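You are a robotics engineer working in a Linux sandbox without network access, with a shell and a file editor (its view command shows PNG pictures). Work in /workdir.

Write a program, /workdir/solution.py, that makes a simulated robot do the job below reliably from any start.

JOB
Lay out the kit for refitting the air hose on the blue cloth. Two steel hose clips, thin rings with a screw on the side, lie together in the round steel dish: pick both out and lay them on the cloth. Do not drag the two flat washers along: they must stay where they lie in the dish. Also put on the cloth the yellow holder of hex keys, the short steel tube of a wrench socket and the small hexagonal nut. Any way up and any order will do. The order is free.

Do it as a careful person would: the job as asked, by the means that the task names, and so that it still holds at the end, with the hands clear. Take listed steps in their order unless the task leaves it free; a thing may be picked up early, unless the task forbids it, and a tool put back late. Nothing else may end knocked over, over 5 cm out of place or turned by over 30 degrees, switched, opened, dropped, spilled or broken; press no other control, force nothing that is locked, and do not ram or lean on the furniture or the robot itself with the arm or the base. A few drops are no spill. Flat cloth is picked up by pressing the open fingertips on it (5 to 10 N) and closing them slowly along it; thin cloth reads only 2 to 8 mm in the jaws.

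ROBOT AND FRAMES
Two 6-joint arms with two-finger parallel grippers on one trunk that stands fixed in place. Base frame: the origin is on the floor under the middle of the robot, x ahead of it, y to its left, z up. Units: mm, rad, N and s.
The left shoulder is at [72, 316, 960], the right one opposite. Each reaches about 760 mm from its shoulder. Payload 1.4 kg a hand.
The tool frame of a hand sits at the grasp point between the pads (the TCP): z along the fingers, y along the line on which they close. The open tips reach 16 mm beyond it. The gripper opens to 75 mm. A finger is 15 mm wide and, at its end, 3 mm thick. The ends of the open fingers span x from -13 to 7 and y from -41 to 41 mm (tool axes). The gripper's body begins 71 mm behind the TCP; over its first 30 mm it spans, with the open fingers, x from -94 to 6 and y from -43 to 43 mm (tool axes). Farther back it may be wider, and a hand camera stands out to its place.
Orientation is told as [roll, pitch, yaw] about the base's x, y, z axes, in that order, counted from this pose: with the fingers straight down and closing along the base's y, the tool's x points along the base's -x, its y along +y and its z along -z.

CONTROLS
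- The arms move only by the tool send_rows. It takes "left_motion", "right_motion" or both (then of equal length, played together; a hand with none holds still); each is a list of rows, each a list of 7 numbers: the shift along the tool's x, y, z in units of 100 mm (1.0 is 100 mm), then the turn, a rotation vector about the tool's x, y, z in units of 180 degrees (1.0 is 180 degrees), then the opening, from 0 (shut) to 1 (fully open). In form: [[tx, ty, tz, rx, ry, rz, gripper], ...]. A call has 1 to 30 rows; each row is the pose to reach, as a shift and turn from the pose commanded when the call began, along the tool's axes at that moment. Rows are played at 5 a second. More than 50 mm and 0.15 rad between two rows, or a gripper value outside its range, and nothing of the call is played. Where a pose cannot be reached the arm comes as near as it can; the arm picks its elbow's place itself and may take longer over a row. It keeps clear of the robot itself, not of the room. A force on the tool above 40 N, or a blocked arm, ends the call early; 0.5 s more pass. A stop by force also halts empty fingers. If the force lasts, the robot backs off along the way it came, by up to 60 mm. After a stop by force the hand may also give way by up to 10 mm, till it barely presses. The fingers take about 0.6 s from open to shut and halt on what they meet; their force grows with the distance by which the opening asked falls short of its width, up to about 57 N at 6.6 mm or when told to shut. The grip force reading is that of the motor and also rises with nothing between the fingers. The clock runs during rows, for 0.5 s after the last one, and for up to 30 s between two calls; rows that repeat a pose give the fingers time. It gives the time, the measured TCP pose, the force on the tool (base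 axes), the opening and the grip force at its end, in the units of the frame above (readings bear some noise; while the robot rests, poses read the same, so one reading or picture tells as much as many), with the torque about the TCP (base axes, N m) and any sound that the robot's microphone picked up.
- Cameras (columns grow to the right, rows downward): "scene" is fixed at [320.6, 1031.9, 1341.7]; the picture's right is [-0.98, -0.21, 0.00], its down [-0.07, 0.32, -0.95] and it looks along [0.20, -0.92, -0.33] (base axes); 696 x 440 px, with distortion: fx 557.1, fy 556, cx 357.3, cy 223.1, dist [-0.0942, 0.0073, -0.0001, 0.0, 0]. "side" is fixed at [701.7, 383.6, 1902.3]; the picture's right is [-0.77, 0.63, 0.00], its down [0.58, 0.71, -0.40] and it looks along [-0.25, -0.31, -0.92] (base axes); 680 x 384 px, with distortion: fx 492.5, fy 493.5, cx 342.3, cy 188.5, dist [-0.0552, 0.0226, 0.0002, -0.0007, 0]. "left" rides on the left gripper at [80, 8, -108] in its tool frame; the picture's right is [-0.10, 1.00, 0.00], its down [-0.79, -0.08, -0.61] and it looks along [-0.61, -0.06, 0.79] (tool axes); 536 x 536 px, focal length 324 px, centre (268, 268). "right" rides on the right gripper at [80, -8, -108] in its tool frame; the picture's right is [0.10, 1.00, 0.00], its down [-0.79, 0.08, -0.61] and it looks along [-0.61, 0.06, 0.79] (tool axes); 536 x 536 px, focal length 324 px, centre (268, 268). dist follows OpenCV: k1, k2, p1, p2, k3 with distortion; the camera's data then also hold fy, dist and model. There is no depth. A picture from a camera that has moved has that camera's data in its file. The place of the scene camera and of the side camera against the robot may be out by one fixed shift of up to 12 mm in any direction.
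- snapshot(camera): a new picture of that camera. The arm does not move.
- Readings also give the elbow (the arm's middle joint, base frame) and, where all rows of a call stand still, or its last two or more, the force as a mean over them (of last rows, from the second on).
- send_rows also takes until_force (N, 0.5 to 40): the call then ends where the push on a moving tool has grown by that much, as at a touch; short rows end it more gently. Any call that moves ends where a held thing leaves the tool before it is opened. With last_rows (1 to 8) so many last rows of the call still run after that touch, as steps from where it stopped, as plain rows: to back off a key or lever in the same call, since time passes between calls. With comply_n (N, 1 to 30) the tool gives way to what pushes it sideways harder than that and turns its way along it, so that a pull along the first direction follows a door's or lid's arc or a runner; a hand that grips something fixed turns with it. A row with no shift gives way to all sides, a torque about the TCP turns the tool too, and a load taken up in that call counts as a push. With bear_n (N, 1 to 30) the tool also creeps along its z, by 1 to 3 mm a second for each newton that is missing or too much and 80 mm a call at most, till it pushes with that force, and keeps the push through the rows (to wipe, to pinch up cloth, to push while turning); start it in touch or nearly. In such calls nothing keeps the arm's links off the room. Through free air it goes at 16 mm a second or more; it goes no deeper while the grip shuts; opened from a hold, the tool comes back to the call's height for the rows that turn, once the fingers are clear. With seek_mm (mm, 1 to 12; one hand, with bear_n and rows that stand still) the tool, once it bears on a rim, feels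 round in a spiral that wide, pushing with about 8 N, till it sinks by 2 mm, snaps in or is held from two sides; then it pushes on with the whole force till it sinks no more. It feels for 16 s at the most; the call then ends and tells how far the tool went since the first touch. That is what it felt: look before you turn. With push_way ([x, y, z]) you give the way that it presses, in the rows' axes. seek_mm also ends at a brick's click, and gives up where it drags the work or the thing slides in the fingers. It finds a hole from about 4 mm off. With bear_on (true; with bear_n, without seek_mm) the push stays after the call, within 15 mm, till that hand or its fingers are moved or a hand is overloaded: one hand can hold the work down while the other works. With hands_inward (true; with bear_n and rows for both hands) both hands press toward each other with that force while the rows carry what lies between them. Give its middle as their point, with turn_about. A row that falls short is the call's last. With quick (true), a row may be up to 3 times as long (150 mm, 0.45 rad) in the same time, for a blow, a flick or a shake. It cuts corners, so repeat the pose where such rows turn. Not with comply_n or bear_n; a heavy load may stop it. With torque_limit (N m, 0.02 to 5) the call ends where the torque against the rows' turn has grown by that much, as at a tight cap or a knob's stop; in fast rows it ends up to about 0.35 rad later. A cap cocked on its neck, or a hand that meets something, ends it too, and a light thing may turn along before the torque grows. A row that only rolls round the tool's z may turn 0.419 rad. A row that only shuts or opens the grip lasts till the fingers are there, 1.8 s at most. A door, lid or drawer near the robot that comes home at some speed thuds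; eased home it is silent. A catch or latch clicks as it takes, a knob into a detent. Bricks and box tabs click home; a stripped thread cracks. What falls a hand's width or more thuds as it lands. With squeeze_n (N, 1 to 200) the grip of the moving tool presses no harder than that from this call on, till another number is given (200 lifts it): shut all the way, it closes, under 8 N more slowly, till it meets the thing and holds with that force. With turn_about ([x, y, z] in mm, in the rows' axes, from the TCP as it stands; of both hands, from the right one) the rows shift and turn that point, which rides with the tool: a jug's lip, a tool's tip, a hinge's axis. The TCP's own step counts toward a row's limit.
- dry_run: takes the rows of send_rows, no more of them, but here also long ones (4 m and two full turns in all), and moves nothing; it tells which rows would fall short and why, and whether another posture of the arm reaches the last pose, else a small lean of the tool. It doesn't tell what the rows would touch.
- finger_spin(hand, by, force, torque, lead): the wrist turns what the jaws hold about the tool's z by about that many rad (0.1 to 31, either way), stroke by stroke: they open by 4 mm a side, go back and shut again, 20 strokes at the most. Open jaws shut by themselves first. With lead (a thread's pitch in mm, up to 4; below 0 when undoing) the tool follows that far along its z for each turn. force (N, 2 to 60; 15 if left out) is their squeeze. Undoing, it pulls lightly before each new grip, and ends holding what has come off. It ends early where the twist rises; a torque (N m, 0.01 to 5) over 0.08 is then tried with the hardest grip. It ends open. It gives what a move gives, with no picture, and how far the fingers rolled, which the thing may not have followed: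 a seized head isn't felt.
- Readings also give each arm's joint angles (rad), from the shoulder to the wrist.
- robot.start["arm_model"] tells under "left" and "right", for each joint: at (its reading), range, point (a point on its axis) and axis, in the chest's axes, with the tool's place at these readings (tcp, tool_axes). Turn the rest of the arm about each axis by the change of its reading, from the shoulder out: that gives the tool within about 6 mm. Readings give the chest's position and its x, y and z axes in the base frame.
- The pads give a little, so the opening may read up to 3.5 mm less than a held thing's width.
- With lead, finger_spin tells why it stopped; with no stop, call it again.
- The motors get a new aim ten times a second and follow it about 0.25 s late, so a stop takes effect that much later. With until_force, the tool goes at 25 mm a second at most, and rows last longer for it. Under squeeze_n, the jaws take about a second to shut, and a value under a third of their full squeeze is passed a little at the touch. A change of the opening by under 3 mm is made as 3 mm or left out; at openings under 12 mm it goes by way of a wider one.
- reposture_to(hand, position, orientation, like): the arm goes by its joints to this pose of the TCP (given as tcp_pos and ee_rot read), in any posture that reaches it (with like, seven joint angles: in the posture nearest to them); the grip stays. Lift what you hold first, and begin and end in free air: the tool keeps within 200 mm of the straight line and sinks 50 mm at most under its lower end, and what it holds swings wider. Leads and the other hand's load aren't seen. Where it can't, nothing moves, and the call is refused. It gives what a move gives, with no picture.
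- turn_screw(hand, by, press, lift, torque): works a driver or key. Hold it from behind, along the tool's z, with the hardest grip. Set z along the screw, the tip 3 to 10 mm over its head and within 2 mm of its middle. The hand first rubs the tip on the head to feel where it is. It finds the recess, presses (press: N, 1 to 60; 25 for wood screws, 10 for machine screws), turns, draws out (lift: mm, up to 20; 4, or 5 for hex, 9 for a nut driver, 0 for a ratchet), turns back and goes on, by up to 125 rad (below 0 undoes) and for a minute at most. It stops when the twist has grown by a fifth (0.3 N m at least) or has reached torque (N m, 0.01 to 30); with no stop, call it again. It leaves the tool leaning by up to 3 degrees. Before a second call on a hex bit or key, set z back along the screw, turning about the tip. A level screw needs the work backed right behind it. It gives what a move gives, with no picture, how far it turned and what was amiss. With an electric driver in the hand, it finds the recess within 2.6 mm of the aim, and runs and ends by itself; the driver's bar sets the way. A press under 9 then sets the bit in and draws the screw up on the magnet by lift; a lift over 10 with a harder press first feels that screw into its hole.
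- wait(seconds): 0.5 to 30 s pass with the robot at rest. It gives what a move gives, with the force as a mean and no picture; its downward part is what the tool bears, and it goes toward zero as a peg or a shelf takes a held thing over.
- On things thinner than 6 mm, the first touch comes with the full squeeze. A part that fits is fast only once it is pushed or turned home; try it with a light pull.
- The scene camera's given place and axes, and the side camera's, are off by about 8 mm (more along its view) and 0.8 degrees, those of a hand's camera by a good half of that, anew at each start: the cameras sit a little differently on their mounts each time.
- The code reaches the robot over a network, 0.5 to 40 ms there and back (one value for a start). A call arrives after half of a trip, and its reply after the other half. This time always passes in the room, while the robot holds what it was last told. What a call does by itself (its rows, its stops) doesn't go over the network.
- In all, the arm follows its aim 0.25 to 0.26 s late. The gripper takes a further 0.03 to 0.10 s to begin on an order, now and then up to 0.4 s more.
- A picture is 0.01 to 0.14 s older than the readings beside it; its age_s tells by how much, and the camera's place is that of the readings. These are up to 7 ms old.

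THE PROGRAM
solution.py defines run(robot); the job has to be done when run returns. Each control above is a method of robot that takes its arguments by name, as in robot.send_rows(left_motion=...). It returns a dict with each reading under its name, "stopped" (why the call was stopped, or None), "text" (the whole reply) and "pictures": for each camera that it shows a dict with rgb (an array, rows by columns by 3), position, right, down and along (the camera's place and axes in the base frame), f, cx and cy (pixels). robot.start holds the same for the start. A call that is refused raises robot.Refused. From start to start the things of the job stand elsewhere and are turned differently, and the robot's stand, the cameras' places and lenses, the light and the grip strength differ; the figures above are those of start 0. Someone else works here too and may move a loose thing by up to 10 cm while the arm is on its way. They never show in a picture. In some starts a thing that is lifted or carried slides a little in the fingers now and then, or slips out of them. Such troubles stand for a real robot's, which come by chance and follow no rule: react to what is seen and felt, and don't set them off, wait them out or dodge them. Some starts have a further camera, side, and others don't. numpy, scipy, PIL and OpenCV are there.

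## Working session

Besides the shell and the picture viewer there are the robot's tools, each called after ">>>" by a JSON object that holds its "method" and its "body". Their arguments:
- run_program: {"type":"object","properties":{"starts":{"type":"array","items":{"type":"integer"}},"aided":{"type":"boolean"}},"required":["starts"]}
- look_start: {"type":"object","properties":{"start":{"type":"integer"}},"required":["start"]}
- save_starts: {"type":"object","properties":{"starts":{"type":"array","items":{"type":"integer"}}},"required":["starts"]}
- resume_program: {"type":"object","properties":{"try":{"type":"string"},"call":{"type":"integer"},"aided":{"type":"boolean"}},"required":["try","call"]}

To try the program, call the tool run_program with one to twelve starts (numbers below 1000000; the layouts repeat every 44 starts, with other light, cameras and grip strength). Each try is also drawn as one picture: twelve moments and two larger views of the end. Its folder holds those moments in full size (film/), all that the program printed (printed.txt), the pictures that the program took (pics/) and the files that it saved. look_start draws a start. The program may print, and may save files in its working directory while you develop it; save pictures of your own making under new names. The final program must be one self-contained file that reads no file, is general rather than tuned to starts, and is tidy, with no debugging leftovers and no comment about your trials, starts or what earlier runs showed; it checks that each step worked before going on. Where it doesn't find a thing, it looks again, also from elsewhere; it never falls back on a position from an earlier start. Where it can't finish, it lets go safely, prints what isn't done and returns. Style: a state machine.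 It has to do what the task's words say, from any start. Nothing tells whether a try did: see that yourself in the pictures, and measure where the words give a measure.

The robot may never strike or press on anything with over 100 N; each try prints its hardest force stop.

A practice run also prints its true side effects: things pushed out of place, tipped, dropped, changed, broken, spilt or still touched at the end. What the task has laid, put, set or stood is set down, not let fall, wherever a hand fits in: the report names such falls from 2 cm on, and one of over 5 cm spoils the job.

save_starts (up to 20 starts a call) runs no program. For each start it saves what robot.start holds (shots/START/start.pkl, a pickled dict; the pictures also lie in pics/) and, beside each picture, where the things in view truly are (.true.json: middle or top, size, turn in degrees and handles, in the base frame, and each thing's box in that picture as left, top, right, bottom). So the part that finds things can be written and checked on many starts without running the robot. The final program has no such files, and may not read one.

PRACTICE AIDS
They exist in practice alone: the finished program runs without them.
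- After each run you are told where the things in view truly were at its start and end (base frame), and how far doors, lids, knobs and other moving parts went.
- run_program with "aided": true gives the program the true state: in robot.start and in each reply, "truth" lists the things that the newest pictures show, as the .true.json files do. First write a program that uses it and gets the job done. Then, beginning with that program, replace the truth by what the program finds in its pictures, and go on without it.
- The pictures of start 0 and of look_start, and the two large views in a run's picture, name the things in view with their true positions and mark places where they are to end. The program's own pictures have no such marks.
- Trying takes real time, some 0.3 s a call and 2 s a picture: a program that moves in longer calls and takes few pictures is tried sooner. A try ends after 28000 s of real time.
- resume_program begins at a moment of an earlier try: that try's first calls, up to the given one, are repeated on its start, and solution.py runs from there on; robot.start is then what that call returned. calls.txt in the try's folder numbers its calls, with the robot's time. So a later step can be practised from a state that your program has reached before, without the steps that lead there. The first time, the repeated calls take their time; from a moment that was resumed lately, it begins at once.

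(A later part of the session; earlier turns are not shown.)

```bash
cd /workdir && cat src/h_job.py
```

```text
KIT = (Holder, Clip, Clip, Socket, Nut)
MAX_PICKS, MAX_SEARCHES = 7, 5
CLOSE, WIDE = 220.0, 320.0
SIDES = (-0.8, 0.8, 0.0)
STUDY_REACH, LEANING_SURE = 63.0, 0.35
EXPECTED = 0.7  # the share of a sure match that is enough for a thing that was seen there before


class Item:
    """One piece of the kit, and what is known of it."""

    def __init__(self, kind):
        self.kind = kind
        self.seen = None
        self.last_place = None
        self.leads, self.failed_yaws = [], []
        self.picks = self.searches = 0
        self.missed = self.upset = self.dropped = False

    def lose(self, place):
        self.seen, self.last_place, self.leads, self.searches = None, place, [place], 0


class Job:
    """The state machine: each state is a method that returns the next one."""

    def __init__(self, robot):
        self.robot = robot
        self.arms = [Arm(robot, "left"), Arm(robot, "right")]
        self.arm = None
        self.views, self.surveys = [], 0
        self.cloth = self.dish = self.dish_arm = None
        self.washers, self.first_washers = [], []
        self.items = [Item(kind) for kind in KIT]
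        self.item = self.plan = self.target = self.held_at = self.eye = None
        self.corrections, self.felt, self.skid = 0, False, np.zeros(3)

    # What is known of the bench

    def others(self, *items):
        things = [self.dish, *self.washers, *(other.seen for other in self.items if other not in items)]
        return [thing for thing in things if thing]

    def walls(self, *items):
        return [wall for thing in self.others(*items) for wall in thing.walls()]

    def clips_near(self, place, reach):
        return [item for item in self.items if item.kind is Clip and item.seen and norm((item.seen.place - place)[:2]) < reach]

    def in_dish(self, place):
        return self.dish is not None and self.dish.holds(place)

    def at_dish(self, place):
        return self.dish is not None and norm((place - self.dish.place)[:2]) < Dish.radius + Clip.radius

    def support(self, place):
        """The point of the dish's floor, the cloth or the bench under a place."""
        if self.in_dish(place):
            return np.r_[place[:2], self.dish.floor[2]]
        return np.r_[place[:2], BENCH_Z + CLOTH_TOP * (cloth_margin(self.cloth, place[None]) > 0)]

    def laid(self, item):
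        return item.seen is not None and cloth_margin(self.cloth, item.seen.outline()) > 2

    # Looking

    def use(self, arm):
        if self.arm not in (None, arm):
            self.arm.park()
        self.arm = arm

    def snapshot(self):
        return View(self.arm, self.robot.snapshot(camera=self.arm.side)["pictures"][self.arm.side])

    def look_at(self, place, distance, swing=0.0, lean=rad(20), arm=None):
        self.use(arm or min(self.arms, key=lambda arm: norm((place - arm.base)[:2]) - 30 * (arm is self.arm)))
        if self.arm.adrift:
            self.arm.anchor()
        self.arm.opening = FULL_OPENING
        self.arm.move(self.arm.view_pose(place, distance, lean, swing))
        return self.snapshot()

    def sweep(self):
        """Pictures of the whole bench from both hands, from other places each time."""
        aside = rad((0, 18, -18)[self.surveys % 3])
        self.surveys += 1
        self.views = []
        for arm in self.arms:
            for radius, lean, bearings in ((380, 20, (38, -2, -42)), (580, 30, (-35, -2, 30))):
                for bearing in rad(bearings) * arm.outward + aside:
                    place = np.r_[(arm.base + heading(bearing) * radius)[:2], BENCH_Z]
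                    self.views.append(self.look_at(place, WIDE + 10, -aside, rad(lean), arm))

    def explained(self, thing, view, others):
        """Whether a match is really one of the other things."""
        sight = thing.place + (view.place - thing.place) * np.linspace(0, 45, 24)[:, None] / (view.place - thing.place)[2]
        for other in others:
            apart = norm((thing.place - other.place)[:2])
            if isinstance(other, Dish) and isinstance(thing, (Clip, Washer)):
                continue
            if apart < 0.55 * (thing.radius + other.radius) or gap(sight, other.walls()) < 0 and thing.radius < 20:
                return True
            if isinstance(other, Dish) and apart < other.radius:
                return True
        return False

    def sightings(self, kind, views, others, any_rest=False, feet=None):
        """Places at which the views show something like that kind of thing, the likeliest first."""
        found = []
        for view in views:
            hinted = [self.support(view.on_plane(pixel, BENCH_Z + kind.rests[0].middle)) for pixel in kind.hints(view)]
            for foot in hinted if feet is None else feet:
                if foot[0] > 280 and norm(foot - view.place) < 560 and min(norm(foot - a.base) for a in self.arms) < 700:
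                    thing = kind.find(view, foot, kind.reach if feet is None else 8, rests=None if any_rest else kind.rests[:1])
                    if thing.score > 0.6 * kind.sure and not self.explained(thing, view, others):
                        around = view.project(thing.place + heading(ANY_YAW) * (thing.radius + 22))
                        found.append((thing.score - 0.5 * sample(view.busy, around).mean() * (feet is None), thing))
        distinct = []
        for _, thing in sorted(found, key=lambda entry: -entry[0]):
            if all(norm((thing.place - other.place)[:2]) > 1.1 * kind.radius for other in distinct):
                distinct.append(thing)
        return distinct

    def inspect_dish(self, place, arm=None, swing=0.0):
        """Looks closely at the dish, and finds its washers. Returns the view, or None if the dish is not there."""
        view = self.look_at(place, CLOSE, swing, arm=arm)
        dish = Dish.find(view, np.r_[place[:2], BENCH_Z], 30, 14)
        found = [washer for washer in self.sightings(Washer, [view], [], feet=dish.floor_points())[:2] if washer.score > washer.sure]
        shift = dish.place - (self.dish or dish).place
        if dish.score < Dish.sure * (EXPECTED if self.dish and norm(shift[:2]) < 12 else 1 if found else 1.3):
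            return None
        for item in self.items:
            if item.seen and self.in_dish(item.seen.place):
                item.seen = item.seen.moved(shift)
        known = [washer.moved(shift) for washer in self.washers]
        self.dish, self.washers = dish, max(found, known, key=len)
        return view

    def revisit_dish(self, arm=None, swing=0.0):
        """The same for the known dish, which may have been moved."""
        view = self.inspect_dish(self.dish.floor, arm, swing)
        if view is None:
            for lead in self.sightings(Dish, [self.look_at(self.dish.floor, WIDE, arm=arm)], [])[:2]:
                if view is None and norm(lead.place - self.dish.place) < 130:
                    view = self.inspect_dish(lead.foot, arm, swing)
        return view

    def confirm(self, item, place, arm=None):
        """Looks closely at a place, and notes the item as seen if it is there."""
        on_its_way = self.at_dish(place) or cloth_margin(self.cloth, place[None]) > -80
        may_lean = item.kind is Clip and item.upset and on_its_way
        if not self.in_dish(place):
            found = self.recognise(item, self.look_at(place, CLOSE, arm=arm), place)
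            return found or may_lean and self.study(item, place, arm)
        if may_lean:
            return self.study(item, place, arm)
        offset = place - self.dish.floor
        view = self.revisit_dish(arm)
        return view is not None and self.recognise(item, view, self.dish.floor + offset)

    def study(self, item, place, arm):
        """Looks from three sides for a clip in the dish or near a place, however it leans, and for its twin if that is near."""
        if self.at_dish(place):
            looks = [(view, self.dish.place) for swing in SIDES if (view := self.revisit_dish(arm, swing))]
            views = [view.without([self.dish, *self.washers], self.dish.place - seen_at) for view, seen_at in looks]
            place, rim = self.dish.floor if self.in_dish(place) else place, self.dish.rim_points()
        else:
            views, rim = [self.look_at(place, CLOSE, swing, arm=arm) for swing in SIDES], []
        feet = np.array([self.support(place + [x, y, 0]) for x, y in grid(STUDY_REACH, 4) if np.hypot(x, y) < STUDY_REACH] + rim)
        twins = [other for other in self.clips_near(place, STUDY_REACH + 8) if other is not item]
        rings, matches = [], []
        while len(views) > 1 and len(rings) <= len(twins) and len(matches) < 3:
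            ring = Clip.find_leaning([view.without(matches) for view in views], feet, self.support)
            if ring.score < LEANING_SURE - 0.01 * max(0, item.searches - 2):
                break
            if all(norm(ring.place - other.place) > 7 for other in rings):
                rings.append(ring)
            matches.append(ring)
        if len(rings) > len(twins):
            clips = sorted([item, *twins], key=self.items.index)
        else:
            clips = [twins[0] if ring.lies_like(twins[0].seen) else item for ring in rings]
        for clip, ring in zip(clips, sorted(rings, key=lambda ring: -ring.score - ring.top / 250)):
            clip.seen, clip.upset = ring, True
        for clip in clips:
            if clip.seen.steepness < 0.7:
                clip.seen.find_screw(views[-1], self.walls(clip))
        return item in clips

    def recognise(self, item, view, place):
        """Notes the item as seen if one view shows it near a place. One view is not enough for a tilted clip."""
        any_rest = item.kind is not Clip and (item.picks or item.searches > 1)
        reach = 10 if self.in_dish(place) else 22
        thing = item.kind.find(view, self.support(place), reach, rests=None if any_rest else item.kind.rests[:1])
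        if thing.score < thing.sure * (EXPECTED if item.seen else 1) or self.explained(thing, view, self.others(item)):
            return False
        if item.kind is Clip:
            thing.find_screw(view, self.walls(item))
        item.seen = thing
        return True

    def track(self, depth):
        """Finds the target again from where the hand is; False if it has gone."""
        view, old = self.snapshot(), self.target
        foot, reach = old.foot, 14
        leaning = isinstance(old, Clip) and not old.upright
        if (self.at_dish if leaning else self.in_dish)(self.item.seen.place):
            from_dish = self.item.seen.foot - self.dish.foot
            foot, reach, depth = Dish.find(view, foot - from_dish, reach, depth).foot + from_dish, 6, 0
        new = old.moved(foot - old.foot) if leaning else old.find(view, foot, reach, depth, [old.rest])
        if new.score < EXPECTED * old.sure or not new.lies_like(old):
            return False
        self.target, self.eye = old.moved(new.place - old.place), view.place
        return True

    def plan_with(self, arms):
        """A holder that cannot be gripped is drawn nearer. A hemmed-in clip may brush its twin, or is taken across its ring."""
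        def planned():
            return best_plan(arms, item.seen, self.cloth, walls, self.arms, item.failed_yaws)

        item, walls = self.item, self.walls(self.item)
        plan = planned()
        if item.kind is Holder and (plan is None or item.missed and plan.grip.roll):
            plan = best_drag(arms, item.seen, self.cloth, walls) or plan
        if item.kind is Clip and plan is None:
            walls = self.walls(*self.clips_near(item.seen.place, 2 * Clip.ring))
            if (plan := planned()) is None:
                item.seen = SpannedClip(**vars(item.seen))
                plan = planned()
        return plan

    def grip_pose(self, height=0.0):
        return grip_pose(self.arm, self.target, self.plan.grip) + [0, 0, height, 0, 0, 0]

    def holding(self):
        least, most = self.target.held_width
        return least < self.arm.width < most and self.arm.squeeze > GENTLE_SQUEEZE / 2

    def lower(self, place):
        """Lowers the held item until it rests; a touch well above the surface has to be felt twice."""
        resting = place + UP * (self.held_at[2] - self.target.foot[2])
        for _ in range(2):
            self.arm.feel_down(resting, patience=2.5, deepest=resting[2] - place[2] + 18)
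            if not self.holding() or self.arm.pose[2] < resting[2] + 10:
                break
        if self.arm.pose[2] < place[2] + 3 * TOUCH_GAP:
            self.arm.ease_off()

    def withdraw(self):
        self.arm.rise(36)
        self.arm.shift(hand_axes(*self.arm.aim[3:]) @ [0, 0, -60])

    # The states

    def start(self):
        for arm in self.arms:
            arm.shift([-8, 0, 110])
            arm.park()
        return self.find_cloth

    def find_cloth(self):
        """Surveys the bench, and calibrates cameras and arms on the fingertips and the cloth."""
        self.sweep()
        for arm in self.arms:
            own = [view for view in self.views if view.arm is arm]
            tips, clearness = find_fingertips(own)
            if clearness < 0.35:
                return self.find_cloth if self.surveys < 3 else self.finish
            arm.white, arm.camera_shift = white_point(own), camera_shift(own[0], tips)
            for view in own:
                view.locate()
        self.cloth = calibrate(self.arms, self.views)
        if self.cloth is not None:
            middle = np.r_[self.cloth[:2], BENCH_Z]
            for arm in reversed(self.arms):
                if norm(middle - arm.base) < 800:
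                    self.views += [self.look_at(middle, distance, 0.0, rad(25), arm) for distance in (WIDE + 10, 250)]
            self.cloth = calibrate(self.arms, self.views)
        if self.cloth is None:
            return self.find_cloth if self.surveys < 3 else self.finish
        return self.find_dish

    def find_dish(self):
        for lead in self.sightings(Dish, self.views, [])[:3]:
            view = self.inspect_dish(lead.foot)
            if view:
                self.first_washers = [washer.foot - self.dish.foot for washer in self.washers]
                self.dish_arm = self.arm
                rings = self.sightings(Clip, [view], self.washers, feet=self.dish.floor_points())[:2]
                rings.sort(key=lambda ring: norm(ring.place[:2] - self.cloth[:2]))
                for item, ring in zip([item for item in self.items if item.kind is Clip], rings):
                    item.leads = [ring.foot]
                return self.choose
        if self.surveys >= 3:
            return self.choose
        self.sweep()
        return self.find_dish

    def choose(self):
        """Takes up the next item: first those to be found, then those that have yet to be set down on the cloth."""
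        for self.item in self.items:
            if self.item.seen is None and self.item.searches <= MAX_SEARCHES:
                return self.search
        for self.item in self.items:
            if self.item.seen and (self.item.dropped or not self.laid(self.item)) and self.item.picks < MAX_PICKS:
                if plan := self.plan_with(self.arms):
                    self.use(plan.arm)
                    return self.prepare
        return self.finish

    def search(self):
        """Follows up the leads to an item; without any, looks for new ones, first nearby and then everywhere."""
        item = self.item
        if item.leads:
            self.confirm(item, item.leads.pop(0))
            return self.choose
        item.searches += 1
        if item.searches > MAX_SEARCHES:
            return self.choose
        if item.last_place is not None and item.searches <= 2:
            swings = (0,) if item.searches == 1 else (-0.7, 0.7)
            views = [self.look_at(item.last_place, WIDE, swing) for swing in swings]
        else:
            if item.searches > 1:
                self.sweep()
            views = self.views
        found = self.sightings(item.kind, views, self.others(item), any_rest=item.picks > 0 or item.searches > 1)
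        item.leads, item.upset = [thing.foot for thing in found[:3] if not self.in_dish(thing.foot)], True
        if item.kind is Clip and self.dish:
            item.leads.insert(sum(thing.score > 1.3 * thing.sure for thing in found[:1]), self.dish.floor)
        return self.search

    def prepare(self):
        """Sees the item afresh with the hand that is to take it, and plans the move."""
        item = self.item
        item.picks, item.dropped = item.picks + 1, False
        if not self.confirm(item, item.seen.foot, self.arm):
            item.lose(item.seen.foot)
            return self.choose
        self.plan = self.plan_with([self.arm])
        self.target, self.corrections, self.felt, self.skid = item.seen, 0, False, np.zeros(3)
        return self.approach if self.plan else self.choose

    def approach(self):
        """Turns the hand as planned, well short of the item, and looks again."""
        self.arm.opening = 0.0 if self.plan.drag else self.target.opening
        pose = self.grip_pose(HOVER)
        pose[:3] += hand_axes(*pose[3:]) @ [0, 0, -55]
        return self.hover if self.arm.move(self.arm.within_reach(pose, rad(28))) and self.track(16) else self.retreat

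    def hover(self):
        """Brings the open fingers over the item, until a new picture agrees."""
        self.corrections += 1
        pose = self.grip_pose(HOVER) + 0.7 * self.arm.lag()
        if self.corrections > 5 or not (self.arm.move(pose, step=10) and self.track(0 if self.felt else 8)):
            return self.retreat
        return self.descend if norm((self.grip_pose() - self.arm.pose)[:2]) < 8 else self.hover

    def descend(self):
        """Feels for the surface beside the item. Its height tells how far off the item really was in the last picture.

        If the fingertips end up out of place, they go up again and allow for their skid the next time.
        """
        arm, expected = self.arm, self.grip_pose()
        aloft = self.plan.grip.offset[2] > 0 and not self.plan.drag
        touched = arm.feel_down(expected[:3] - self.skid, patience=6, deepest=0 if aloft else 20)
        if not (touched or aloft) or arm.pose[2] - expected[2] > self.target.depth_error:
            return self.retreat
        if self.plan.drag:
            return self.drag
        if not aloft:
            sight = self.target.place - self.eye
            self.target, self.felt = self.target.moved(sight * (arm.pose[2] - expected[2]) / sight[2]), True
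        along, across, _ = (self.grip_pose() - arm.pose)[:3] @ turn(UP * expected[3])
        if abs(along) < self.target.slack and abs(across) < self.target.opening / 4:
            return self.grip
        self.skid[:2] += 0.7 * (arm.pose - expected)[:2]
        arm.rise(30)
        return self.hover

    def drag(self):
        shift = (self.plan.spot - grip_pose(self.arm, self.item.seen, self.plan.grip))[:3]
        self.arm.shift(shift - UP * 4, step=8)
        self.target, self.item.missed = self.target.moved(shift), False
        return self.retreat

    def grip(self):
        arm = self.arm
        if cloth_margin(self.cloth, arm.pose[None]) > -self.target.opening / 2 and not self.plan.grip.roll:
            arm.ease_off()
        arm.shut()
        self.held_at = arm.pose
        self.target = self.target.gripped(self.held_at[3])
        self.item.missed = not self.holding()
        return self.put_back if self.item.missed else self.lift

    def lift(self):
        aside = 1.6 * way_out(self.item.seen, self.walls(self.item))
        return self.carry if self.arm.rise(CARRY_HEIGHTS[0], aside) and self.holding() else self.put_back

    def carry(self):
        arm = self.arm
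        spot = self.plan.spot + np.r_[UP * (self.held_at[2] - self.target.foot[2]), 0, 0, 0]
        path = carry_path(arm, self.target, self.held_at, spot, self.walls(self.item))
        path[:, 2] += max(0.0, arm.lag()[2])
        return self.set_down if arm.move(*path, step=15) and self.holding() else self.put_back

    def set_down(self):
        self.lower(self.plan.spot[:3])
        return self.let_go

    def put_back(self):
        """After a mishap: whatever the fingers still hold is lowered before they open."""
        self.item.upset = True
        self.item.failed_yaws += [self.plan.grip.yaw] * self.item.missed
        if self.holding():
            self.lower(self.support(self.arm.pose[:3]))
        elif not self.item.missed:
            self.item.dropped = True
        return self.let_go

    def let_go(self):
        pose = self.arm.pose
        self.arm.set_opening(self.target.opening)
        self.item.lose(self.support(riding(self.target.place[None], self.held_at, pose[None])[0, 0]))
        self.withdraw()
        return self.check_cloth

    def retreat(self):
        self.item.upset = True
        self.item.failed_yaws.append(self.plan.grip.yaw)
        self.item.lose(self.support(self.target.place))
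        self.withdraw()
        return self.choose

    def check_cloth(self):
        """Looks at the cloth and at all that should lie on it."""
        laid = [item for item in self.items if self.laid(item)]
        view = self.look_at(np.r_[self.cloth[:2], BENCH_Z], 280)
        self.cloth = refit_cloth(view, self.cloth)
        for item in laid:
            if not self.recognise(item, view, item.seen.foot):
                item.lose(item.seen.foot)
        return self.choose

    def finish(self):
        """Checks the washers, takes the hands away and tells what is not done."""
        unseen = self.first_washers
        for swing in reversed(SIDES):
            if unseen and (view := self.revisit_dish(self.dish_arm, swing)):
                unseen = [at for at in unseen if Washer.find(view, self.dish.foot + at, 8).score < 0.8 * Washer.sure]
        if unseen:
            print("Not done: a washer is not seen where it lay in the dish.")
        self.use(None)
        if self.cloth is None:
            print("Not done: the cloth was not found, so nothing was moved.")
            return None
        for item in self.items:
            if not self.laid(item):
                print(f"Not done: a {item.kind.name}", "is not on the cloth." if item.seen else "was not found.")
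        return None


def run(robot):
    job = Job(robot)
    state = job.start
    while state:
        state = state()
```

```bash
cd /workdir && cat src/c_view.py src/d_cloth.py src/e_shapes.py
```

```text
class View:
    """A hand camera's picture, with the place that the arm's present calibration gives it."""

    def __init__(self, arm, picture):
        self.arm, self.rgb, self.width = arm, picture["rgb"], arm.width
        self.focal, self.centre = picture["f"], np.array([picture["cx"], picture["cy"]]) - 0.5
        self.read_tip, self.read_tool = arm.read_pose()
        self.jacobian = arm.jacobian(self.read_tip, self.read_tool)
        self.mount_place = self.read_tool.T @ (picture["position"] - self.read_tip)
        self.mount_axes = self.read_tool.T @ np.array([picture[k] for k in ("right", "down", "along")]).T
        self.locate()

    def locate(self):
        error = self.jacobian @ self.arm.errors
        self.tip, self.tool = self.read_tip + error[:3], turn(error[3:]) @ self.read_tool
        self.place = self.tip + self.tool @ (self.mount_place + self.arm.camera_shift)
        self.axes = self.tool @ self.mount_axes

    def project(self, points):
        local = (points - self.place) @ self.axes
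        return local[..., :2] / np.maximum(local[..., 2:], 1.0) * self.focal + self.centre

    def rays(self, pixels):
        flat = (pixels - self.centre) / self.focal
        return np.concatenate([flat, np.ones_like(flat[..., :1])], -1) @ self.axes.T

    def on_plane(self, pixels, height):
        rays = self.rays(pixels)
        return self.place + rays * ((height - self.place[2]) / np.minimum(rays[..., 2], -1e-3))[..., None]

    @cached_property
    def clear(self):
        """1 where the hand's own fingers and body do not hide the room."""
        mask = np.ones(self.rgb.shape[:2], np.uint8)
        for side in (-1, 1):
            for part in (FINGER[:2], FINGER[1:]):
                corners = (part.reshape(-1, 3) + [0, self.width / 2, 0]) * [1, side, 1]
                pixels = self.project(self.tip + corners @ self.tool.T)
                cv2.fillConvexPoly(mask, cv2.convexHull(np.round(pixels).astype(np.int32)), 0)
        mask[int(self.project(self.tip + self.tool @ FINGER[-1, 0])[1]):] = 0
        return cv2.erode(mask, np.ones((7, 7), np.uint8), borderValue=0)

    @property
    def hues(self):
        """How blue and how yellow each pixel is, with the bench taken as grey."""
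        red, green, blue = cv2.split(cv2.GaussianBlur(self.rgb / self.arm.white, (0, 0), 0.8).astype(np.float32))
        return (blue - red) / (blue + red + 40), (np.minimum(red, green) - blue) / (np.minimum(red, green) + blue + 40)

    @cached_property
    def slope(self):
        """The brightness gradient as complex numbers, in units of what counts as a clear edge."""
        grey = np.log(cv2.GaussianBlur(self.rgb.mean(2, dtype=np.float32), (0, 0), 0.8) + 30)
        slope = (cv2.Scharr(grey, -1, 1, 0) + 1j * cv2.Scharr(grey, -1, 0, 1)) / 32
        return (slope / (0.01 + 2 * np.median(np.abs(slope[:250]))) * self.clear).astype(np.complex64)

    @lru_cache(maxsize=9)
    def edges(self, blur, thin=False):
        """Per pixel: the edge's direction without sign (doubled angle) and with sign. Thin edges leave out shading."""
        signed = self.slope / np.sqrt(np.abs(self.slope)**2 + 1)
        field = np.dstack([signed**2, signed]).view(np.float32)
        if not thin:
            return cv2.GaussianBlur(field, (0, 0), blur)
        ridges = cv2.Canny(*(np.int16(100 * part) for part in (self.slope.real, self.slope.imag)), 40, 80, L2gradient=True)
        field = cv2.GaussianBlur(field * (ridges[..., None] > 0), (0, 0), blur) * 2.5 * blur
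        return field / np.maximum(1, norm(field[..., :2]))[..., None]

    def without(self, things, shift=0.0):
        """A copy of the view, from a place corrected by shift, that is blind to the edges of those things."""
        view = copy(self)
        view.place, view.clear = self.place + shift, self.clear.copy()
        for thing in things:
            points = thing.place + thing.edges(view.place - thing.place)[:, :3] @ thing.rest.tilt.T
            pieces = np.stack([points[:-1], points[1:]], 1)[norm(np.diff(points, axis=0)) < 8]
            cv2.polylines(view.clear, np.round(view.project(pieces)).astype(np.int32), False, 0, 4)
        view.slope = self.slope * view.clear
        return view

    @cached_property
    def busy(self):
        """How rich in edges the surroundings of each pixel are, 0 to 1."""
        strength = np.abs(self.slope)**2
        return cv2.GaussianBlur(strength / (strength + 4), (0, 0), 5)

    @cached_property
    def spots(self):
        """Pixels at which something stands out from the bench."""
        peaks = (self.busy == cv2.dilate(self.busy, np.ones((15, 15)))) & (self.busy > 0.04)
        return np.argwhere(peaks)[:, ::-1].astype(float)

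    def patches(self, mask, least_area):
        """Outlines (pixels) of a mask's patches, each with a flag for the points that no finger or border cuts."""
        mask = cv2.morphologyEx(mask.astype(np.uint8) & self.clear, cv2.MORPH_OPEN, np.ones((3, 3), np.uint8))
        inner = cv2.erode(self.clear, np.ones((5, 5), np.uint8))
        outlines = [c[:, 0] for c in cv2.findContours(mask, cv2.RETR_EXTERNAL, cv2.CHAIN_APPROX_NONE)[0]
                    if cv2.contourArea(c) >= least_area]
        return [(c.astype(float), inner[c[:, 1], c[:, 0]] > 0) for c in outlines]


def white_point(views):
    """The camera's colour cast, from the bench that fills most of its pictures."""
    pixels = np.vstack([v.rgb[:200:4, ::4].reshape(-1, 3) for v in views]).astype(float)
    pixels = pixels[(pixels.min(1) > 50) & (pixels.max(1) < 240)]
    return np.median(pixels / pixels.mean(1, keepdims=True), axis=0)


def sample(image, pixels):
    """The image's values at sub-pixel places, 0 outside of it."""
    flat = pixels.reshape(-1, 2).astype(np.float32)
    spare = -len(flat) % 1024
    grid = np.pad(flat, ((0, spare), (0, 0))).reshape(-1, 1024, 2)
    values = cv2.remap(image, grid, None, cv2.INTER_LINEAR)
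    return values.reshape(-1, *image.shape[2:])[:len(flat)].reshape(*pixels.shape[:-1], *image.shape[2:])


def find_fingertips(views):
    """Pixels of the two open fingers' tips, and how clearly they stand out (0 to 1)."""
    view = views[0]
    grey = np.percentile([v.rgb.mean(2) for v in views], 70, axis=0).astype(np.float32)
    grey = np.log(cv2.GaussianBlur(grey, (0, 0), 0.7) + 10)
    tips, scores = [], []
    for side in (-1, 1):
        outline = np.array([[-12, 0, 0], [0, 0, 0], [0, 2.9, 0], [1, 6, -20]]) + [0, view.width / 2, 0]
        outline = view.project(view.tip + (outline * [1, side, 1]) @ view.tool.T)
        spots, normals = [], []
        for a, b, count in zip(outline, outline[1:], (10, 6, 12)):
            spots += list(np.linspace(a, b, count))
            normals += [1.2 * np.array([b[1] - a[1], a[0] - b[0]]) / norm(b - a) * side] * count
        shift = np.zeros(2)
        for reach, step in ((60, 0.7), (2, 0.2)):
            shifts = shift + grid(reach, step)
            pixels = spots + shifts[:, None]
            score = np.tanh((sample(grey, pixels + normals) - sample(grey, pixels - normals)) / 0.8).mean(1)
            shift = shifts[score.argmax()]
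        tips.append(outline[1:3].mean(0) + shift)
        scores.append(score.max())
    return np.array(tips), min(scores)


def camera_shift(view, tips):
    """How far the camera truly sits from its given place on the hand (tool axes), told by the fingertips."""
    rays = view.rays(tips) @ view.tool
    ranges = np.linalg.lstsq(np.c_[-rays[0], rays[1]], [0, view.width + 2.9, 0], rcond=None)[0]
    return -(rays * ranges[:, None]).mean(0) - view.mount_place


CLOTH_SIDE, CLOTH_TOP = 200.0, 2.0
ERROR_SIZES = np.r_[3, 3, 3, rad([1, 1.5, 2, 3, 3, 3])]


def cloth_corners(cloth):
    """Corners of the cloth at [x, y, yaw]."""
    centre = np.array([cloth[0], cloth[1], BENCH_Z + CLOTH_TOP])
    return centre + heading(cloth[2] + rad([45, 135, 225, 315])) * CLOTH_SIDE / np.sqrt(2)


def cloth_margin(cloth, points):
    """How far each set of points stays inside the cloth's edges."""
    local = (points[..., :2] - cloth[:2]) @ turn(UP * cloth[2])[:2, :2]
    return CLOTH_SIDE / 2 - np.abs(local).max((-1, -2))


def cloth_outline(view):
    """The free border (pixels) of the largest light blue patch that could be the cloth, and its bounding rectangle."""
    best, best_area = None, 5000
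    for outline, free in view.patches(view.hues[0] > 0.12, 1200):
        points = view.on_plane(outline, BENCH_Z).astype(np.float32)[:, :2].copy()
        centre, size, yaw = cv2.minAreaRect(points)
        area = cv2.contourArea(points)
        if area > best_area and max(size) < 2.2 * CLOTH_SIDE and 380 < centre[0] < 900 and free.sum() > 60:
            best, best_area = (outline[free][::6], np.r_[centre, rad(yaw)], area * free.mean()**2), area
    return best


def inside_by(view, pixels, corners):
    """How many pixels each of the pixels lies inside the picture of a convex polygon."""
    local = (corners - view.place) @ view.axes
    normals = np.cross(local, np.roll(local, -1, 0))
    normals *= (np.sign(normals @ local.mean(0)) / norm(normals[:, :2]))[:, None]
    return (np.c_[pixels - view.centre, np.full(len(pixels), view.focal)] @ normals.T).min(1)


def robust_fit(misfit, start, prior=lambda x: x, scales=(30, 6, 1.5)):
    """Least squares on misfits in pixels, which heeds the large ones less and less."""
    x = np.array(start, float)
    for scale in scales:
        def residuals(x):
            miss = misfit(x)
            return np.r_[np.sign(miss) * np.sqrt(np.log1p((miss / scale)**2)) * scale / 3, prior(x)]
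        x = least_squares(residuals, x, max_nfev=25).x
    return x, np.median(np.abs(misfit(x)))


def calibrate(arms, views):
    """Fits the arms' reading errors so that all views show one flat square cloth. Returns that cloth."""
    seen = [(view, *found) for view in views if (found := cloth_outline(view))]
    if not seen:
        return None
    first = max(seen, key=lambda s: s[3])[2]
    seen = [(view, pixels) for view, pixels, box, _ in seen if norm(box[:2] - first[:2]) < CLOTH_SIDE]

    def apply(x):
        for k, arm in enumerate(arms):
            arm.errors = x[3 + 9 * k:12 + 9 * k] * ERROR_SIZES
        return first + x[:3] * [40, 40, 0.3]

    def misfit(x):
        corners = cloth_corners(apply(x))
        for view in views:
            view.locate()
        return np.concatenate([inside_by(view, pixels, corners) + 0.5 for view, pixels in seen])

    def prior(x):
        return np.r_[x, np.ravel([view.tip[:2] - view.read_tip[:2] for view in views]) / 12]

    x, miss = robust_fit(misfit, np.zeros(3 + 9 * len(arms)), prior)
    misfit(x)
    return apply(x) if miss < 3 else None


def refit_cloth(view, cloth):
    """The cloth as one more view shows it, near where it was or else wherever it now lies."""
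    found = cloth_outline(view)
    if found is None:
        return cloth
    size = np.array([10, 10, 0.05])
    for first in (cloth, found[1]):
        x, miss = robust_fit(lambda x: inside_by(view, found[0], cloth_corners(first + x * size)) + 0.5, np.zeros(3))
        if miss < 4:
            return first + x * size
    return cloth


def arc(radius, height, count, first=0.0, sweep=2 * np.pi, dark_inside=False):
    """Edge samples [point, tangent, dark on the left] along a level circle."""
    angles = first + sweep * (np.arange(count) + 0.5) / count
    return np.c_[radius * heading(angles) + UP * height, heading(angles + np.pi / 2), np.full(count, dark_inside)]


def line(a, b, count, dark_inside=False):
    points = a + (b - a) * (np.arange(count)[:, None] + 0.5) / count
    return np.c_[points, np.tile([*(b - a) / norm(b - a), dark_inside], (count, 1))]


def tube(radius, low, high, eye):
    """The edges of an upright cylinder that are seen from the eye."""
    toward = np.arctan2(eye[1], eye[0])
    half = np.arccos(min(1.0, radius / norm(eye[:2])))
    sides = [line(radius * heading(toward + a) + UP * low, radius * heading(toward + a) + UP * high, 10) for a in (-half, half)]
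    ends = [arc(radius, z, 20) if open_to_view else arc(radius, z, 10, toward - half, 2 * half)
            for z, open_to_view in ((low, eye[2] < low), (high, eye[2] > high))]
    return np.vstack(sides + ends)


def match(view, edges, axes, places, blur, thin=False):
    """How well (0 to 1) the picture shows a shape's edges of six directions, at each of some neighbouring places."""
    middle = places[len(places) // 2]
    samples = edges((view.place - middle) @ axes)
    points = samples[:, :3] @ axes.T
    ahead = points + 0.1 * samples[:, 3:6] @ axes.T
    normals = (view.project(middle + ahead) - view.project(middle + points)) @ [1j, -1]
    normals /= np.abs(normals) + 1e-9
    wanted = np.where(samples[:, 6:] > 0, np.c_[0 * normals, normals], np.c_[normals**2, 0 * normals]).view(float)
    shares = np.cos(np.angle(normals)[:, None] - rad(np.arange(0, 180, 30)))**4
    pixels = view.project(places[:, None] + points)
    found = sample(view.edges(blur, thin), pixels).reshape(len(places), -1) @ (wanted[..., None] * shares[:, None]).reshape(-1, 6)
    return found / np.maximum(sample(view.clear, pixels) @ shares, 0.7 * shares.sum(0))


def steps(reach, step):
    return np.arange(-round(reach / step), round(reach / step) + 1) * step


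def grid(reach, step):
    return np.stack(np.meshgrid(steps(reach, step), steps(reach, step)), -1).reshape(-1, 2)


def search(view, edges, tilt, place, reach, yaws, depth):
    """Score, place and yaw of the best match within reach of a place, and within depth of its height.

    The score is that of the least well shown direction, so that a straight edge does not pass for a thing.
    """
    scale = view.focal / norm(place - view.place)
    rise_per_pixel = (view.place - place)[2] / (scale * norm(edges(view.place - place)[:, :3]).max())
    reach, step = reach * scale, max(1.5, reach * scale / 12)
    while True:
        pixels = view.project(place) + grid(reach, step)
        places = np.vstack([view.on_plane(pixels, place[2] + rise) for rise in steps(depth, step * rise_per_pixel)])
        blur = 2.5 if step > 2.5 else 1.3 if step > 0.9 else 0.7
        scores = np.array([match(view, edges, turn(UP * yaw) @ tilt, places, blur) for yaw in yaws])
        k, n = np.unravel_index(scores.mean(2).argmax(), scores.shape[:2])
        if step < 0.4:
            return scores[k, n].min(), places[n], yaws[k]
        if len(yaws) > 1:
            yaws = yaws[k] + (yaws[1] - yaws[0]) * np.array([-0.5, 0, 0.5])
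        place, reach, depth, step = places[n], step, min(depth, step * rise_per_pixel), step / 2


def search_leaning(views, edges, feet):
    """Score, place and tilt of the ring that best fits all the views, as it stands or leans on one of the feet."""
    def best(slants, places, blur):
        table = []
        for tilt in turn(np.c_[slants, np.zeros(len(slants))]):
            facing = np.array([np.minimum(1, np.abs((v.place - places) @ tilt[:, 2]) / norm(v.place - places) / 0.4) for v in views])
            found = np.array([match(view, edges, tilt, places, blur, True).mean(1) for view in views])
            table.append((facing * found).sum(0) / np.maximum(facing.sum(0), 2.2))
        k, n = np.unravel_index(np.argmax(table), (len(slants), len(places)))
        return table[k][n], places[n], slants[k]

    def refined(guess):
        for step, blur in ((1.5, 3.0), (0.8, 1.3), (0.5, 1.3)):
            guess = best(guess[2] + grid(1, 1) * step / 12, guess[1] + np.array(list(product(steps(2, 1), repeat=3))) * step, blur)
        return guess

    reach, guesses = norm(edges(UP)[:, :2]).max(), []
    for slant in grid(rad(90), rad(18)):
        if norm(slant) < rad(95):
            heights = reach * np.sin(norm(slant)) + 5 * np.cos(norm(slant)) + np.array([1, 5, 9])
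            for part in np.array_split(feet, 3):
                guesses.append(best(slant[None], np.vstack([part + UP * height for height in heights]), 3.0))
    guesses.sort(key=lambda guess: -guess[0])
    return max(map(refined, guesses[:40]), key=lambda guess: guess[0] - 0.03 * norm(guess[2]))
```

```bash
cd /workdir && cat src/f_things.py; cat ed.py dz.py; ls -d tries/* 2>/dev/null | tail -12; ls
```

```text
STANDING, LYING = np.eye(3), turn([0, np.pi / 2, 0])
ANY_YAW = rad(np.arange(0, 360, 10))
TOPPLED_DOUBT = 0.08
Rest = namedtuple("Rest", "tilt middle yaws")
Wall = namedtuple("Wall", "a b inner outer top")


class Thing:
    """A thing as last seen: its middle, its yaw, the side it rests on and how well the picture matched."""
    name, rests, radius = "", (), 0.0
    sure, reach, depth_error = 0.5, 12.0, 8.0
    opening, held_width, slack, nudge, rolls = 0.0, (0.0, 0.0), 4.0, 0.0, (0.0,)

    def __init__(self, score, place, yaw, rest):
        self.score, self.place, self.yaw, self.rest = score, np.array(place, float), yaw, rest

    @classmethod
    def find(cls, view, foot, reach, depth=0.0, rests=None):
        """The best match near a point of the surface that the thing would rest on."""
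        return max((cls.fit(view, foot, reach, depth, rest) for rest in rests or cls.rests), key=lambda thing: thing.score)

    @classmethod
    def fit(cls, view, foot, reach, depth, rest):
        score, place, yaw = search(view, cls.edges, rest.tilt, foot + UP * rest.middle, reach, rest.yaws, depth)
        return cls(score - TOPPLED_DOUBT * (rest is not cls.rests[0]), place, yaw, rest)

    @classmethod
    def hints(cls, view):
        """Pixels near which the thing may be."""
        return view.spots

    @property
    def foot(self):
        return self.place - UP * self.rest.middle

    @property
    def top(self):
        return self.place[2] + self.rest.middle

    @property
    def upright(self):
        return self.rest is self.rests[0]

    def moved(self, shift, spin=0.0):
        return type(self)(self.score, self.place + shift, self.yaw + spin, self.rest)

    def lies_like(self, other):
        return norm(self.place - other.place) < 35

    def walls(self):
        """The room it takes: from inner to outer around the line from a to b, up to top."""
        return [Wall(self.place, self.place, -np.inf, self.radius, self.top)]

    def outline(self):
        """Points all round its foot."""
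        points = np.vstack([end + heading(ANY_YAW[::3]) * wall.outer for wall in self.walls()[:2] for end in wall[:2]])
        points[:, 2] = self.foot[2]
        return points

    def grips(self):
        """Ways to take it: the point between the fingers (from its middle), the hand's yaw and a cost."""
        return [(np.zeros(3), self.yaw + yaw, 0.0) for yaw in self.grip_yaws()]

    def gripped(self, hand_yaw):
        """The thing as it lies once the fingers have shut on it."""
        return self


class Nut(Thing):
    name, radius = "hexagonal nut", 10.0
    rests = (Rest(STANDING, 4.0, rad([0, 20, 40])),
             Rest(LYING @ turn(UP * rad(30)), 8.3, rad(np.arange(0, 360, 20))))
    sure, depth_error = 0.32, 12.0
    opening, held_width = 42.0, (4.0, 22.0)

    @staticmethod
    def edges(eye):
        corners = heading(rad(np.arange(0, 420, 60))) * 9.8
        facing = dot(heading(rad(np.arange(30, 390, 60))), eye) > 8 + 0.1 * norm(eye)
        edges = [arc(4, 3.9 * np.sign(eye[2]), 14, dark_inside=eye[2] > 0)]
        for a, b, front, before in zip(corners, corners[1:], facing, np.roll(facing, 1)):
            edges += [line(a + UP * z, b + UP * z, 4) for z in (-3.3, 3.3) if front or z * eye[2] > 0]
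            edges += [line(a - UP * 3.3, a + UP * 3.3, 2)] * bool(front or before)
        return np.vstack(edges)

    def grip_yaws(self):
        return ANY_YAW[::6] if self.upright else ANY_YAW[::9]


class Socket(Thing):
    name, radius = "wrench socket", 14.0
    rests = (Rest(STANDING, 14.0, (0.0,)), Rest(LYING, 9.1, rad(np.arange(0, 360, 15))))
    sure, depth_error = 0.24, 10.0
    opening, held_width = 44.0, (12.0, 32.0)

    @staticmethod
    def edges(eye):
        groove = arc(9.1, -4.1, 8, np.arctan2(eye[1], eye[0]) - 1.2, 2.4)
        mouth = [arc(6.6, 14, 14, dark_inside=True)] if eye[2] > 14 else []
        return np.vstack([tube(9.1, -14.1, 13.4, eye), groove, *mouth])

    def walls(self):
        along = heading(self.yaw) * (0 if self.upright else 7)
        return [Wall(self.place - along, self.place + along, -np.inf, 10.0, self.top)]

    def grip_yaws(self):
        return ANY_YAW if self.upright else ANY_YAW[::9]


class Clip(Thing):
    """Its middle is the ring's, and its yaw points to the screw. After a fall it may rest at any tilt or height."""
    name, radius, ring = "hose clip", 29.0, 20.1
    rests = (Rest(STANDING, 6.0, (0.0,)), *(Rest(turn(heading(yaw) * np.pi / 2), 28.0, (0.0,)) for yaw in ANY_YAW[:18:2]))
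    sure, reach, depth_error = 0.3, 26.0, 6.5
    held_width, nudge = (0.3, 14.0), 2.5

    @classmethod
    def edges(cls, eye):
        return np.vstack([arc(cls.ring, 4.5, 44), arc(cls.ring, -5, 30)])

    @classmethod
    def find_leaning(cls, views, feet, support):
        """The best match of any tilt. Till its screw is seen, that is taken to be on the low side."""
        score, place, slant = search_leaning(views, lambda eye: cls.edges(eye)[::2], feet)
        rest = Rest(turn([*slant, 0]), place[2] - support(place)[2], (0.0,))
        if norm(slant) < rad(10) and rest.middle < 10:
            return cls(score, place, 0.0, cls.rests[0])
        return cls(score, place, np.arctan2(-slant[0], slant[1]), rest)

    @property
    def steepness(self):
        return norm(self.rest.tilt[:2, 2])

    @property
    def raised(self):
        return self.rest.middle - self.ring * self.steepness > 9

    @property
    def opening(self):
        return 17.0 + 15.0 * self.steepness

    def around(self, angle):
        """Directions in the ring's plane."""
        return heading(angle) @ self.rest.tilt.T

    def find_screw(self, view, walls):
        """Turns the clip toward the strongest contrast beside its ring that other things do not account for."""
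        screw = np.array([[x, y, z] for x in (24, 26, 28) for y in range(-8, 11, 3) for z in (-2, 1.5, 5)])
        pixels = view.project(self.place + screw @ turn(np.outer(-ANY_YAW, UP)) @ self.rest.tilt.T)
        strength = np.abs(view.slope)
        contrast = sample(strength / (strength + 10), pixels)
        behind = np.stack([view.on_plane(pixels, self.foot[2] + height) for height in (0.5, 2.5, 5, 8)], -2)
        contrast = np.where(gap(behind, walls) < 1.5, np.minimum(contrast, np.median(contrast)), contrast)
        self.yaw = ANY_YAW[contrast.mean(1).argmax()]

    def walls(self):
        middle, along = self.place + self.around(self.yaw) * 24, self.around(self.yaw + np.pi / 2) * 11
        screw = Wall(middle - along, middle + along, -np.inf, 5.0, middle[2] + abs(along[2]) + 6)
        if self.upright:
            return [Wall(self.place, self.place, self.ring - 1, self.ring + 1, self.top), screw]
        across = self.rest.tilt[:, 2] * 5
        band = [Wall(point - across, point + across, -np.inf, 1.0, point[2] + abs(across[2]))
                for point in self.place + self.around(ANY_YAW) * self.ring]
        return [Wall(self.place, self.place, -np.inf, self.ring + 1, self.top), screw, *band]

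    def grips(self):
        """The ring's wall is pinched, with one finger inside; a leaning ring also by its edges, or high up."""
        if self.upright:
            return [(heading(yaw + side) * (self.ring - 1), yaw, 0.0) for yaw in ANY_YAW for side in (-np.pi / 2, np.pi / 2)]
        grips = []
        for angle, half, skew in product(ANY_YAW[::2], (0, np.pi), steps(30, 15)):
            point, tangent = self.around(angle) * self.ring, self.around(angle + np.pi / 2 + half)
            yaw, cost = np.arctan2(tangent[1], tangent[0]) + rad(skew), (skew / 15)**2 + 6 * tangent[2]**2
            height = point[2] + self.rest.middle - 8 - 3 * self.steepness
            if not self.raised:
                grips.append((point * [1, 1, 0], yaw, cost))
            if self.raised or height > 5:
                grips.append((np.r_[point[:2], max(height, 2)], yaw, cost + 3))
        return grips


class SpannedClip(Clip):
    """A clip that is taken from outside, across the level diameter of its ring."""
    opening, held_width, nudge = 64.0, (34.0, 58.0), 0.0

    def grips(self):
        level = np.abs(heading(ANY_YAW + np.pi / 2) @ self.rest.tilt[:, 2]) < 0.18
        return [(UP * max(0.0, self.rest.middle - 14), yaw, 0.0) for yaw in ANY_YAW[level]]


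class Washer(Thing):
    name, radius = "washer", 12.0
    rests = (Rest(STANDING, 1.5, (0.0,)),)
    sure = 0.36

    @staticmethod
    def edges(eye):
        return np.vstack([arc(11.8, 1.3, 24), arc(6.2, 1.3, 14)])


class Dish(Thing):
    name, radius, floor_radius, floor_height = "steel dish", 76.0, 62.7, 14.0
    rests = (Rest(STANDING, 21.0, (0.0,)),)
    sure, reach = 0.36, 45.0

    @classmethod
    def edges(cls, eye):
        far_side = np.arctan2(eye[1], eye[0]) + rad(65)
        return np.vstack([arc(74, 20, 72), arc(cls.floor_radius, cls.floor_height - 21, 48, far_side, rad(230))])

    @property
    def floor(self):
        return self.foot + UP * self.floor_height

    def holds(self, place):
        return norm((place - self.place)[:2]) < self.floor_radius

    def floor_points(self):
        return [self.floor + [x, y, 0] for x, y in grid(45, 15) if np.hypot(x, y) < 52]

    def rim_points(self):
        return [self.place + heading(yaw) * radius + UP * 19 for radius in (65, 73, 81) for yaw in rad(np.arange(0, 360, 3))]

    def walls(self):
        return [Wall(self.place, self.place, self.floor_radius + 3 * k, self.radius, self.top - 9 * (2 - k)) for k in range(3)]


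class Holder(Thing):
    name, radius = "holder of hex keys", 55.0
    rests = (Rest(STANDING, 14.0, ()), Rest(turn([np.pi / 2, 0, 0]), 18.0, ()))
    sure, reach, depth_error = 0.33, 20.0, 14.0
    opening, held_width, slack = 62.0, (22.0, 54.0), 15.0
    rolls = rad([0, -10, 10, -18, 18, -25, 25])
    corners = np.array([[x, y, z] for x in (-52, 52) for y in (-18, 18) for z in (-13.5, 13.5)])

    @staticmethod
    def yellow(view):
        return view.patches(view.hues[1] > 0.16, 30)

    @classmethod
    def hints(cls, view):
        return [outline.mean(0) for outline, _ in cls.yellow(view) if len(outline) > 60]

    @classmethod
    def find(cls, view, foot, reach, depth=0.0, rests=None):
        """Fits a box to the yellow near that point: both must reach equally far in every direction of the picture."""
        patches = [(outline, free) for outline, free in cls.yellow(view)
                   if norm(view.on_plane(outline.mean(0), foot[2] + 14) - foot) < reach + cls.radius]
        if not patches:
            return cls(0.0, foot, 0.0, cls.rests[0])
        pixels, free = (np.concatenate(part) for part in zip(*patches))
        ways = heading(ANY_YAW)[:, :2].T
        extent = (pixels @ ways).max(0)
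        whole = ~((pixels[~free] @ ways) > extent - 3).any(0)

        def fitted(rest, yaw):
            def holder(x):
                place = view.on_plane(pixels.mean(0), foot[2] + rest.middle + x[3] * depth) + [x[0], x[1], 0]
                return cls(0.0, place, x[2], rest)

            def misfit(x):
                box = holder(x).place + cls.corners @ (turn(UP * x[2]) @ rest.tilt).T
                beyond = (view.project(box) @ ways).max(0) - extent - 0.5
                return np.where(whole, beyond, np.minimum(beyond, 0))

            x = least_squares(lambda x: np.r_[misfit(x), 3 * x[3]], [0, 0, yaw, 0], loss="soft_l1", max_nfev=30).x
            found = holder(x)
            miss = np.abs(misfit(x)).mean() * norm(found.place - view.place) / view.focal
            found.score = min(1.0, whole.mean() / 0.6) / (1 + miss / 2)
            return found

        return max((fitted(rest, yaw) for rest in rests or cls.rests for yaw in rad([0, 45, 90, 135])),
                   key=lambda thing: thing.score + TOPPLED_DOUBT * thing.upright)

    def lies_like(self, other):
        return super().lies_like(other) and abs(np.sin(self.yaw - other.yaw)) < 0.25

    def walls(self):
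        along = heading(self.yaw) * 40
        return [Wall(self.place - along, self.place + along, -np.inf, 18.5 if self.upright else 15.0, self.top)]

    def grips(self):
        return [(heading(self.yaw) * along, self.yaw + half + rad(skew), (along / 14)**2 + (skew / 10)**2)
                for along in steps(30, 10) for half in (0, np.pi) for skew in steps(14, 7)]

    def gripped(self, hand_yaw):
        return self.moved(0.0, hand_yaw - self.yaw)
def sub(f,a,b,n=1):
    s=open(f'src/{f}.py').read(); assert s.count(a)>=1,(f,a); open(f'src/{f}.py','w').write(s.replace(a,b) if n==0 else s.replace(a,b,n))
def between(f,a,b,new):
    s=open(f'src/{f}.py').read(); i=s.index(a); j=s.index(b,i) if b else len(s); open(f'src/{f}.py','w').write(s[:i]+new+s[j:])
from dg import *
L=pickle.load(open('runs/'+sys.argv[1]+'/log.pkl','rb'))
for i in range(int(sys.argv[2]),int(sys.argv[3])+1):
    l=L[i]
    if 'pose' in l: print(i,l['tag'][:8],'pose',l['pose'][:3],np.degrees(l['pose'][3:]),'aim-pose',(l['aim']-l['pose'])[:3],np.degrees((l['aim']-l['pose'])[3:]),'F',np.array(l[l['side']+'_contact_force']),'w',l[l['side']+'_grip_width'],l['stopped'] or '')
    else: print(i,l['call'])
ana1.py
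ana2.py
ana3.py
ana4.py
build.py
dg.py
ds.py
dz.py
ed.py
exp1.py
exp2.py
exp3.py
exp4.py
exp5.py
exp6.py
exp_base.py
kin.py
lay.py
mine
mont.py
p1.py
p2.py
p3.py
p4.py
p5.py
p6.py
pics
runs
shots
solution.py
src
src_012
src_014
src_016
src_018
src_021
src_026
src_old
start0
t1.py
t10.py
t11.py
t12.py
t13.py
t14.py
t15.py
t16.py
t17.py
t18.py
t19.py
t2.py
t20.py
t21.py
t22.py
t23.py
t24.py
t25.py
t26.py
t27.py
t28.py
t29.py
t3.py
t30.py
t31.py
t32.py
t33.py
t34.py
t35.py
t36.py
t37.py
t38.py
t39.py
t4.py
t40.py
t41.py
t42.py
t43.py
t44.py
t45.py
t46.py
t47.py
t48.py
t49.py
t5.py
t50.py
t51.py
t52.py
t53.py
t54.py
t55.py
t56.py
t57.py
t58.py
t59.py
t6.py
t60.py
t61.py
t62.py
t63.py
t64.py
t65.py
t66.py
t67.py
t68.py
t69.py
t7.py
t8.py
t9.py
t_kin.py
tools_list.py
tools_list2.py
tr.py
```

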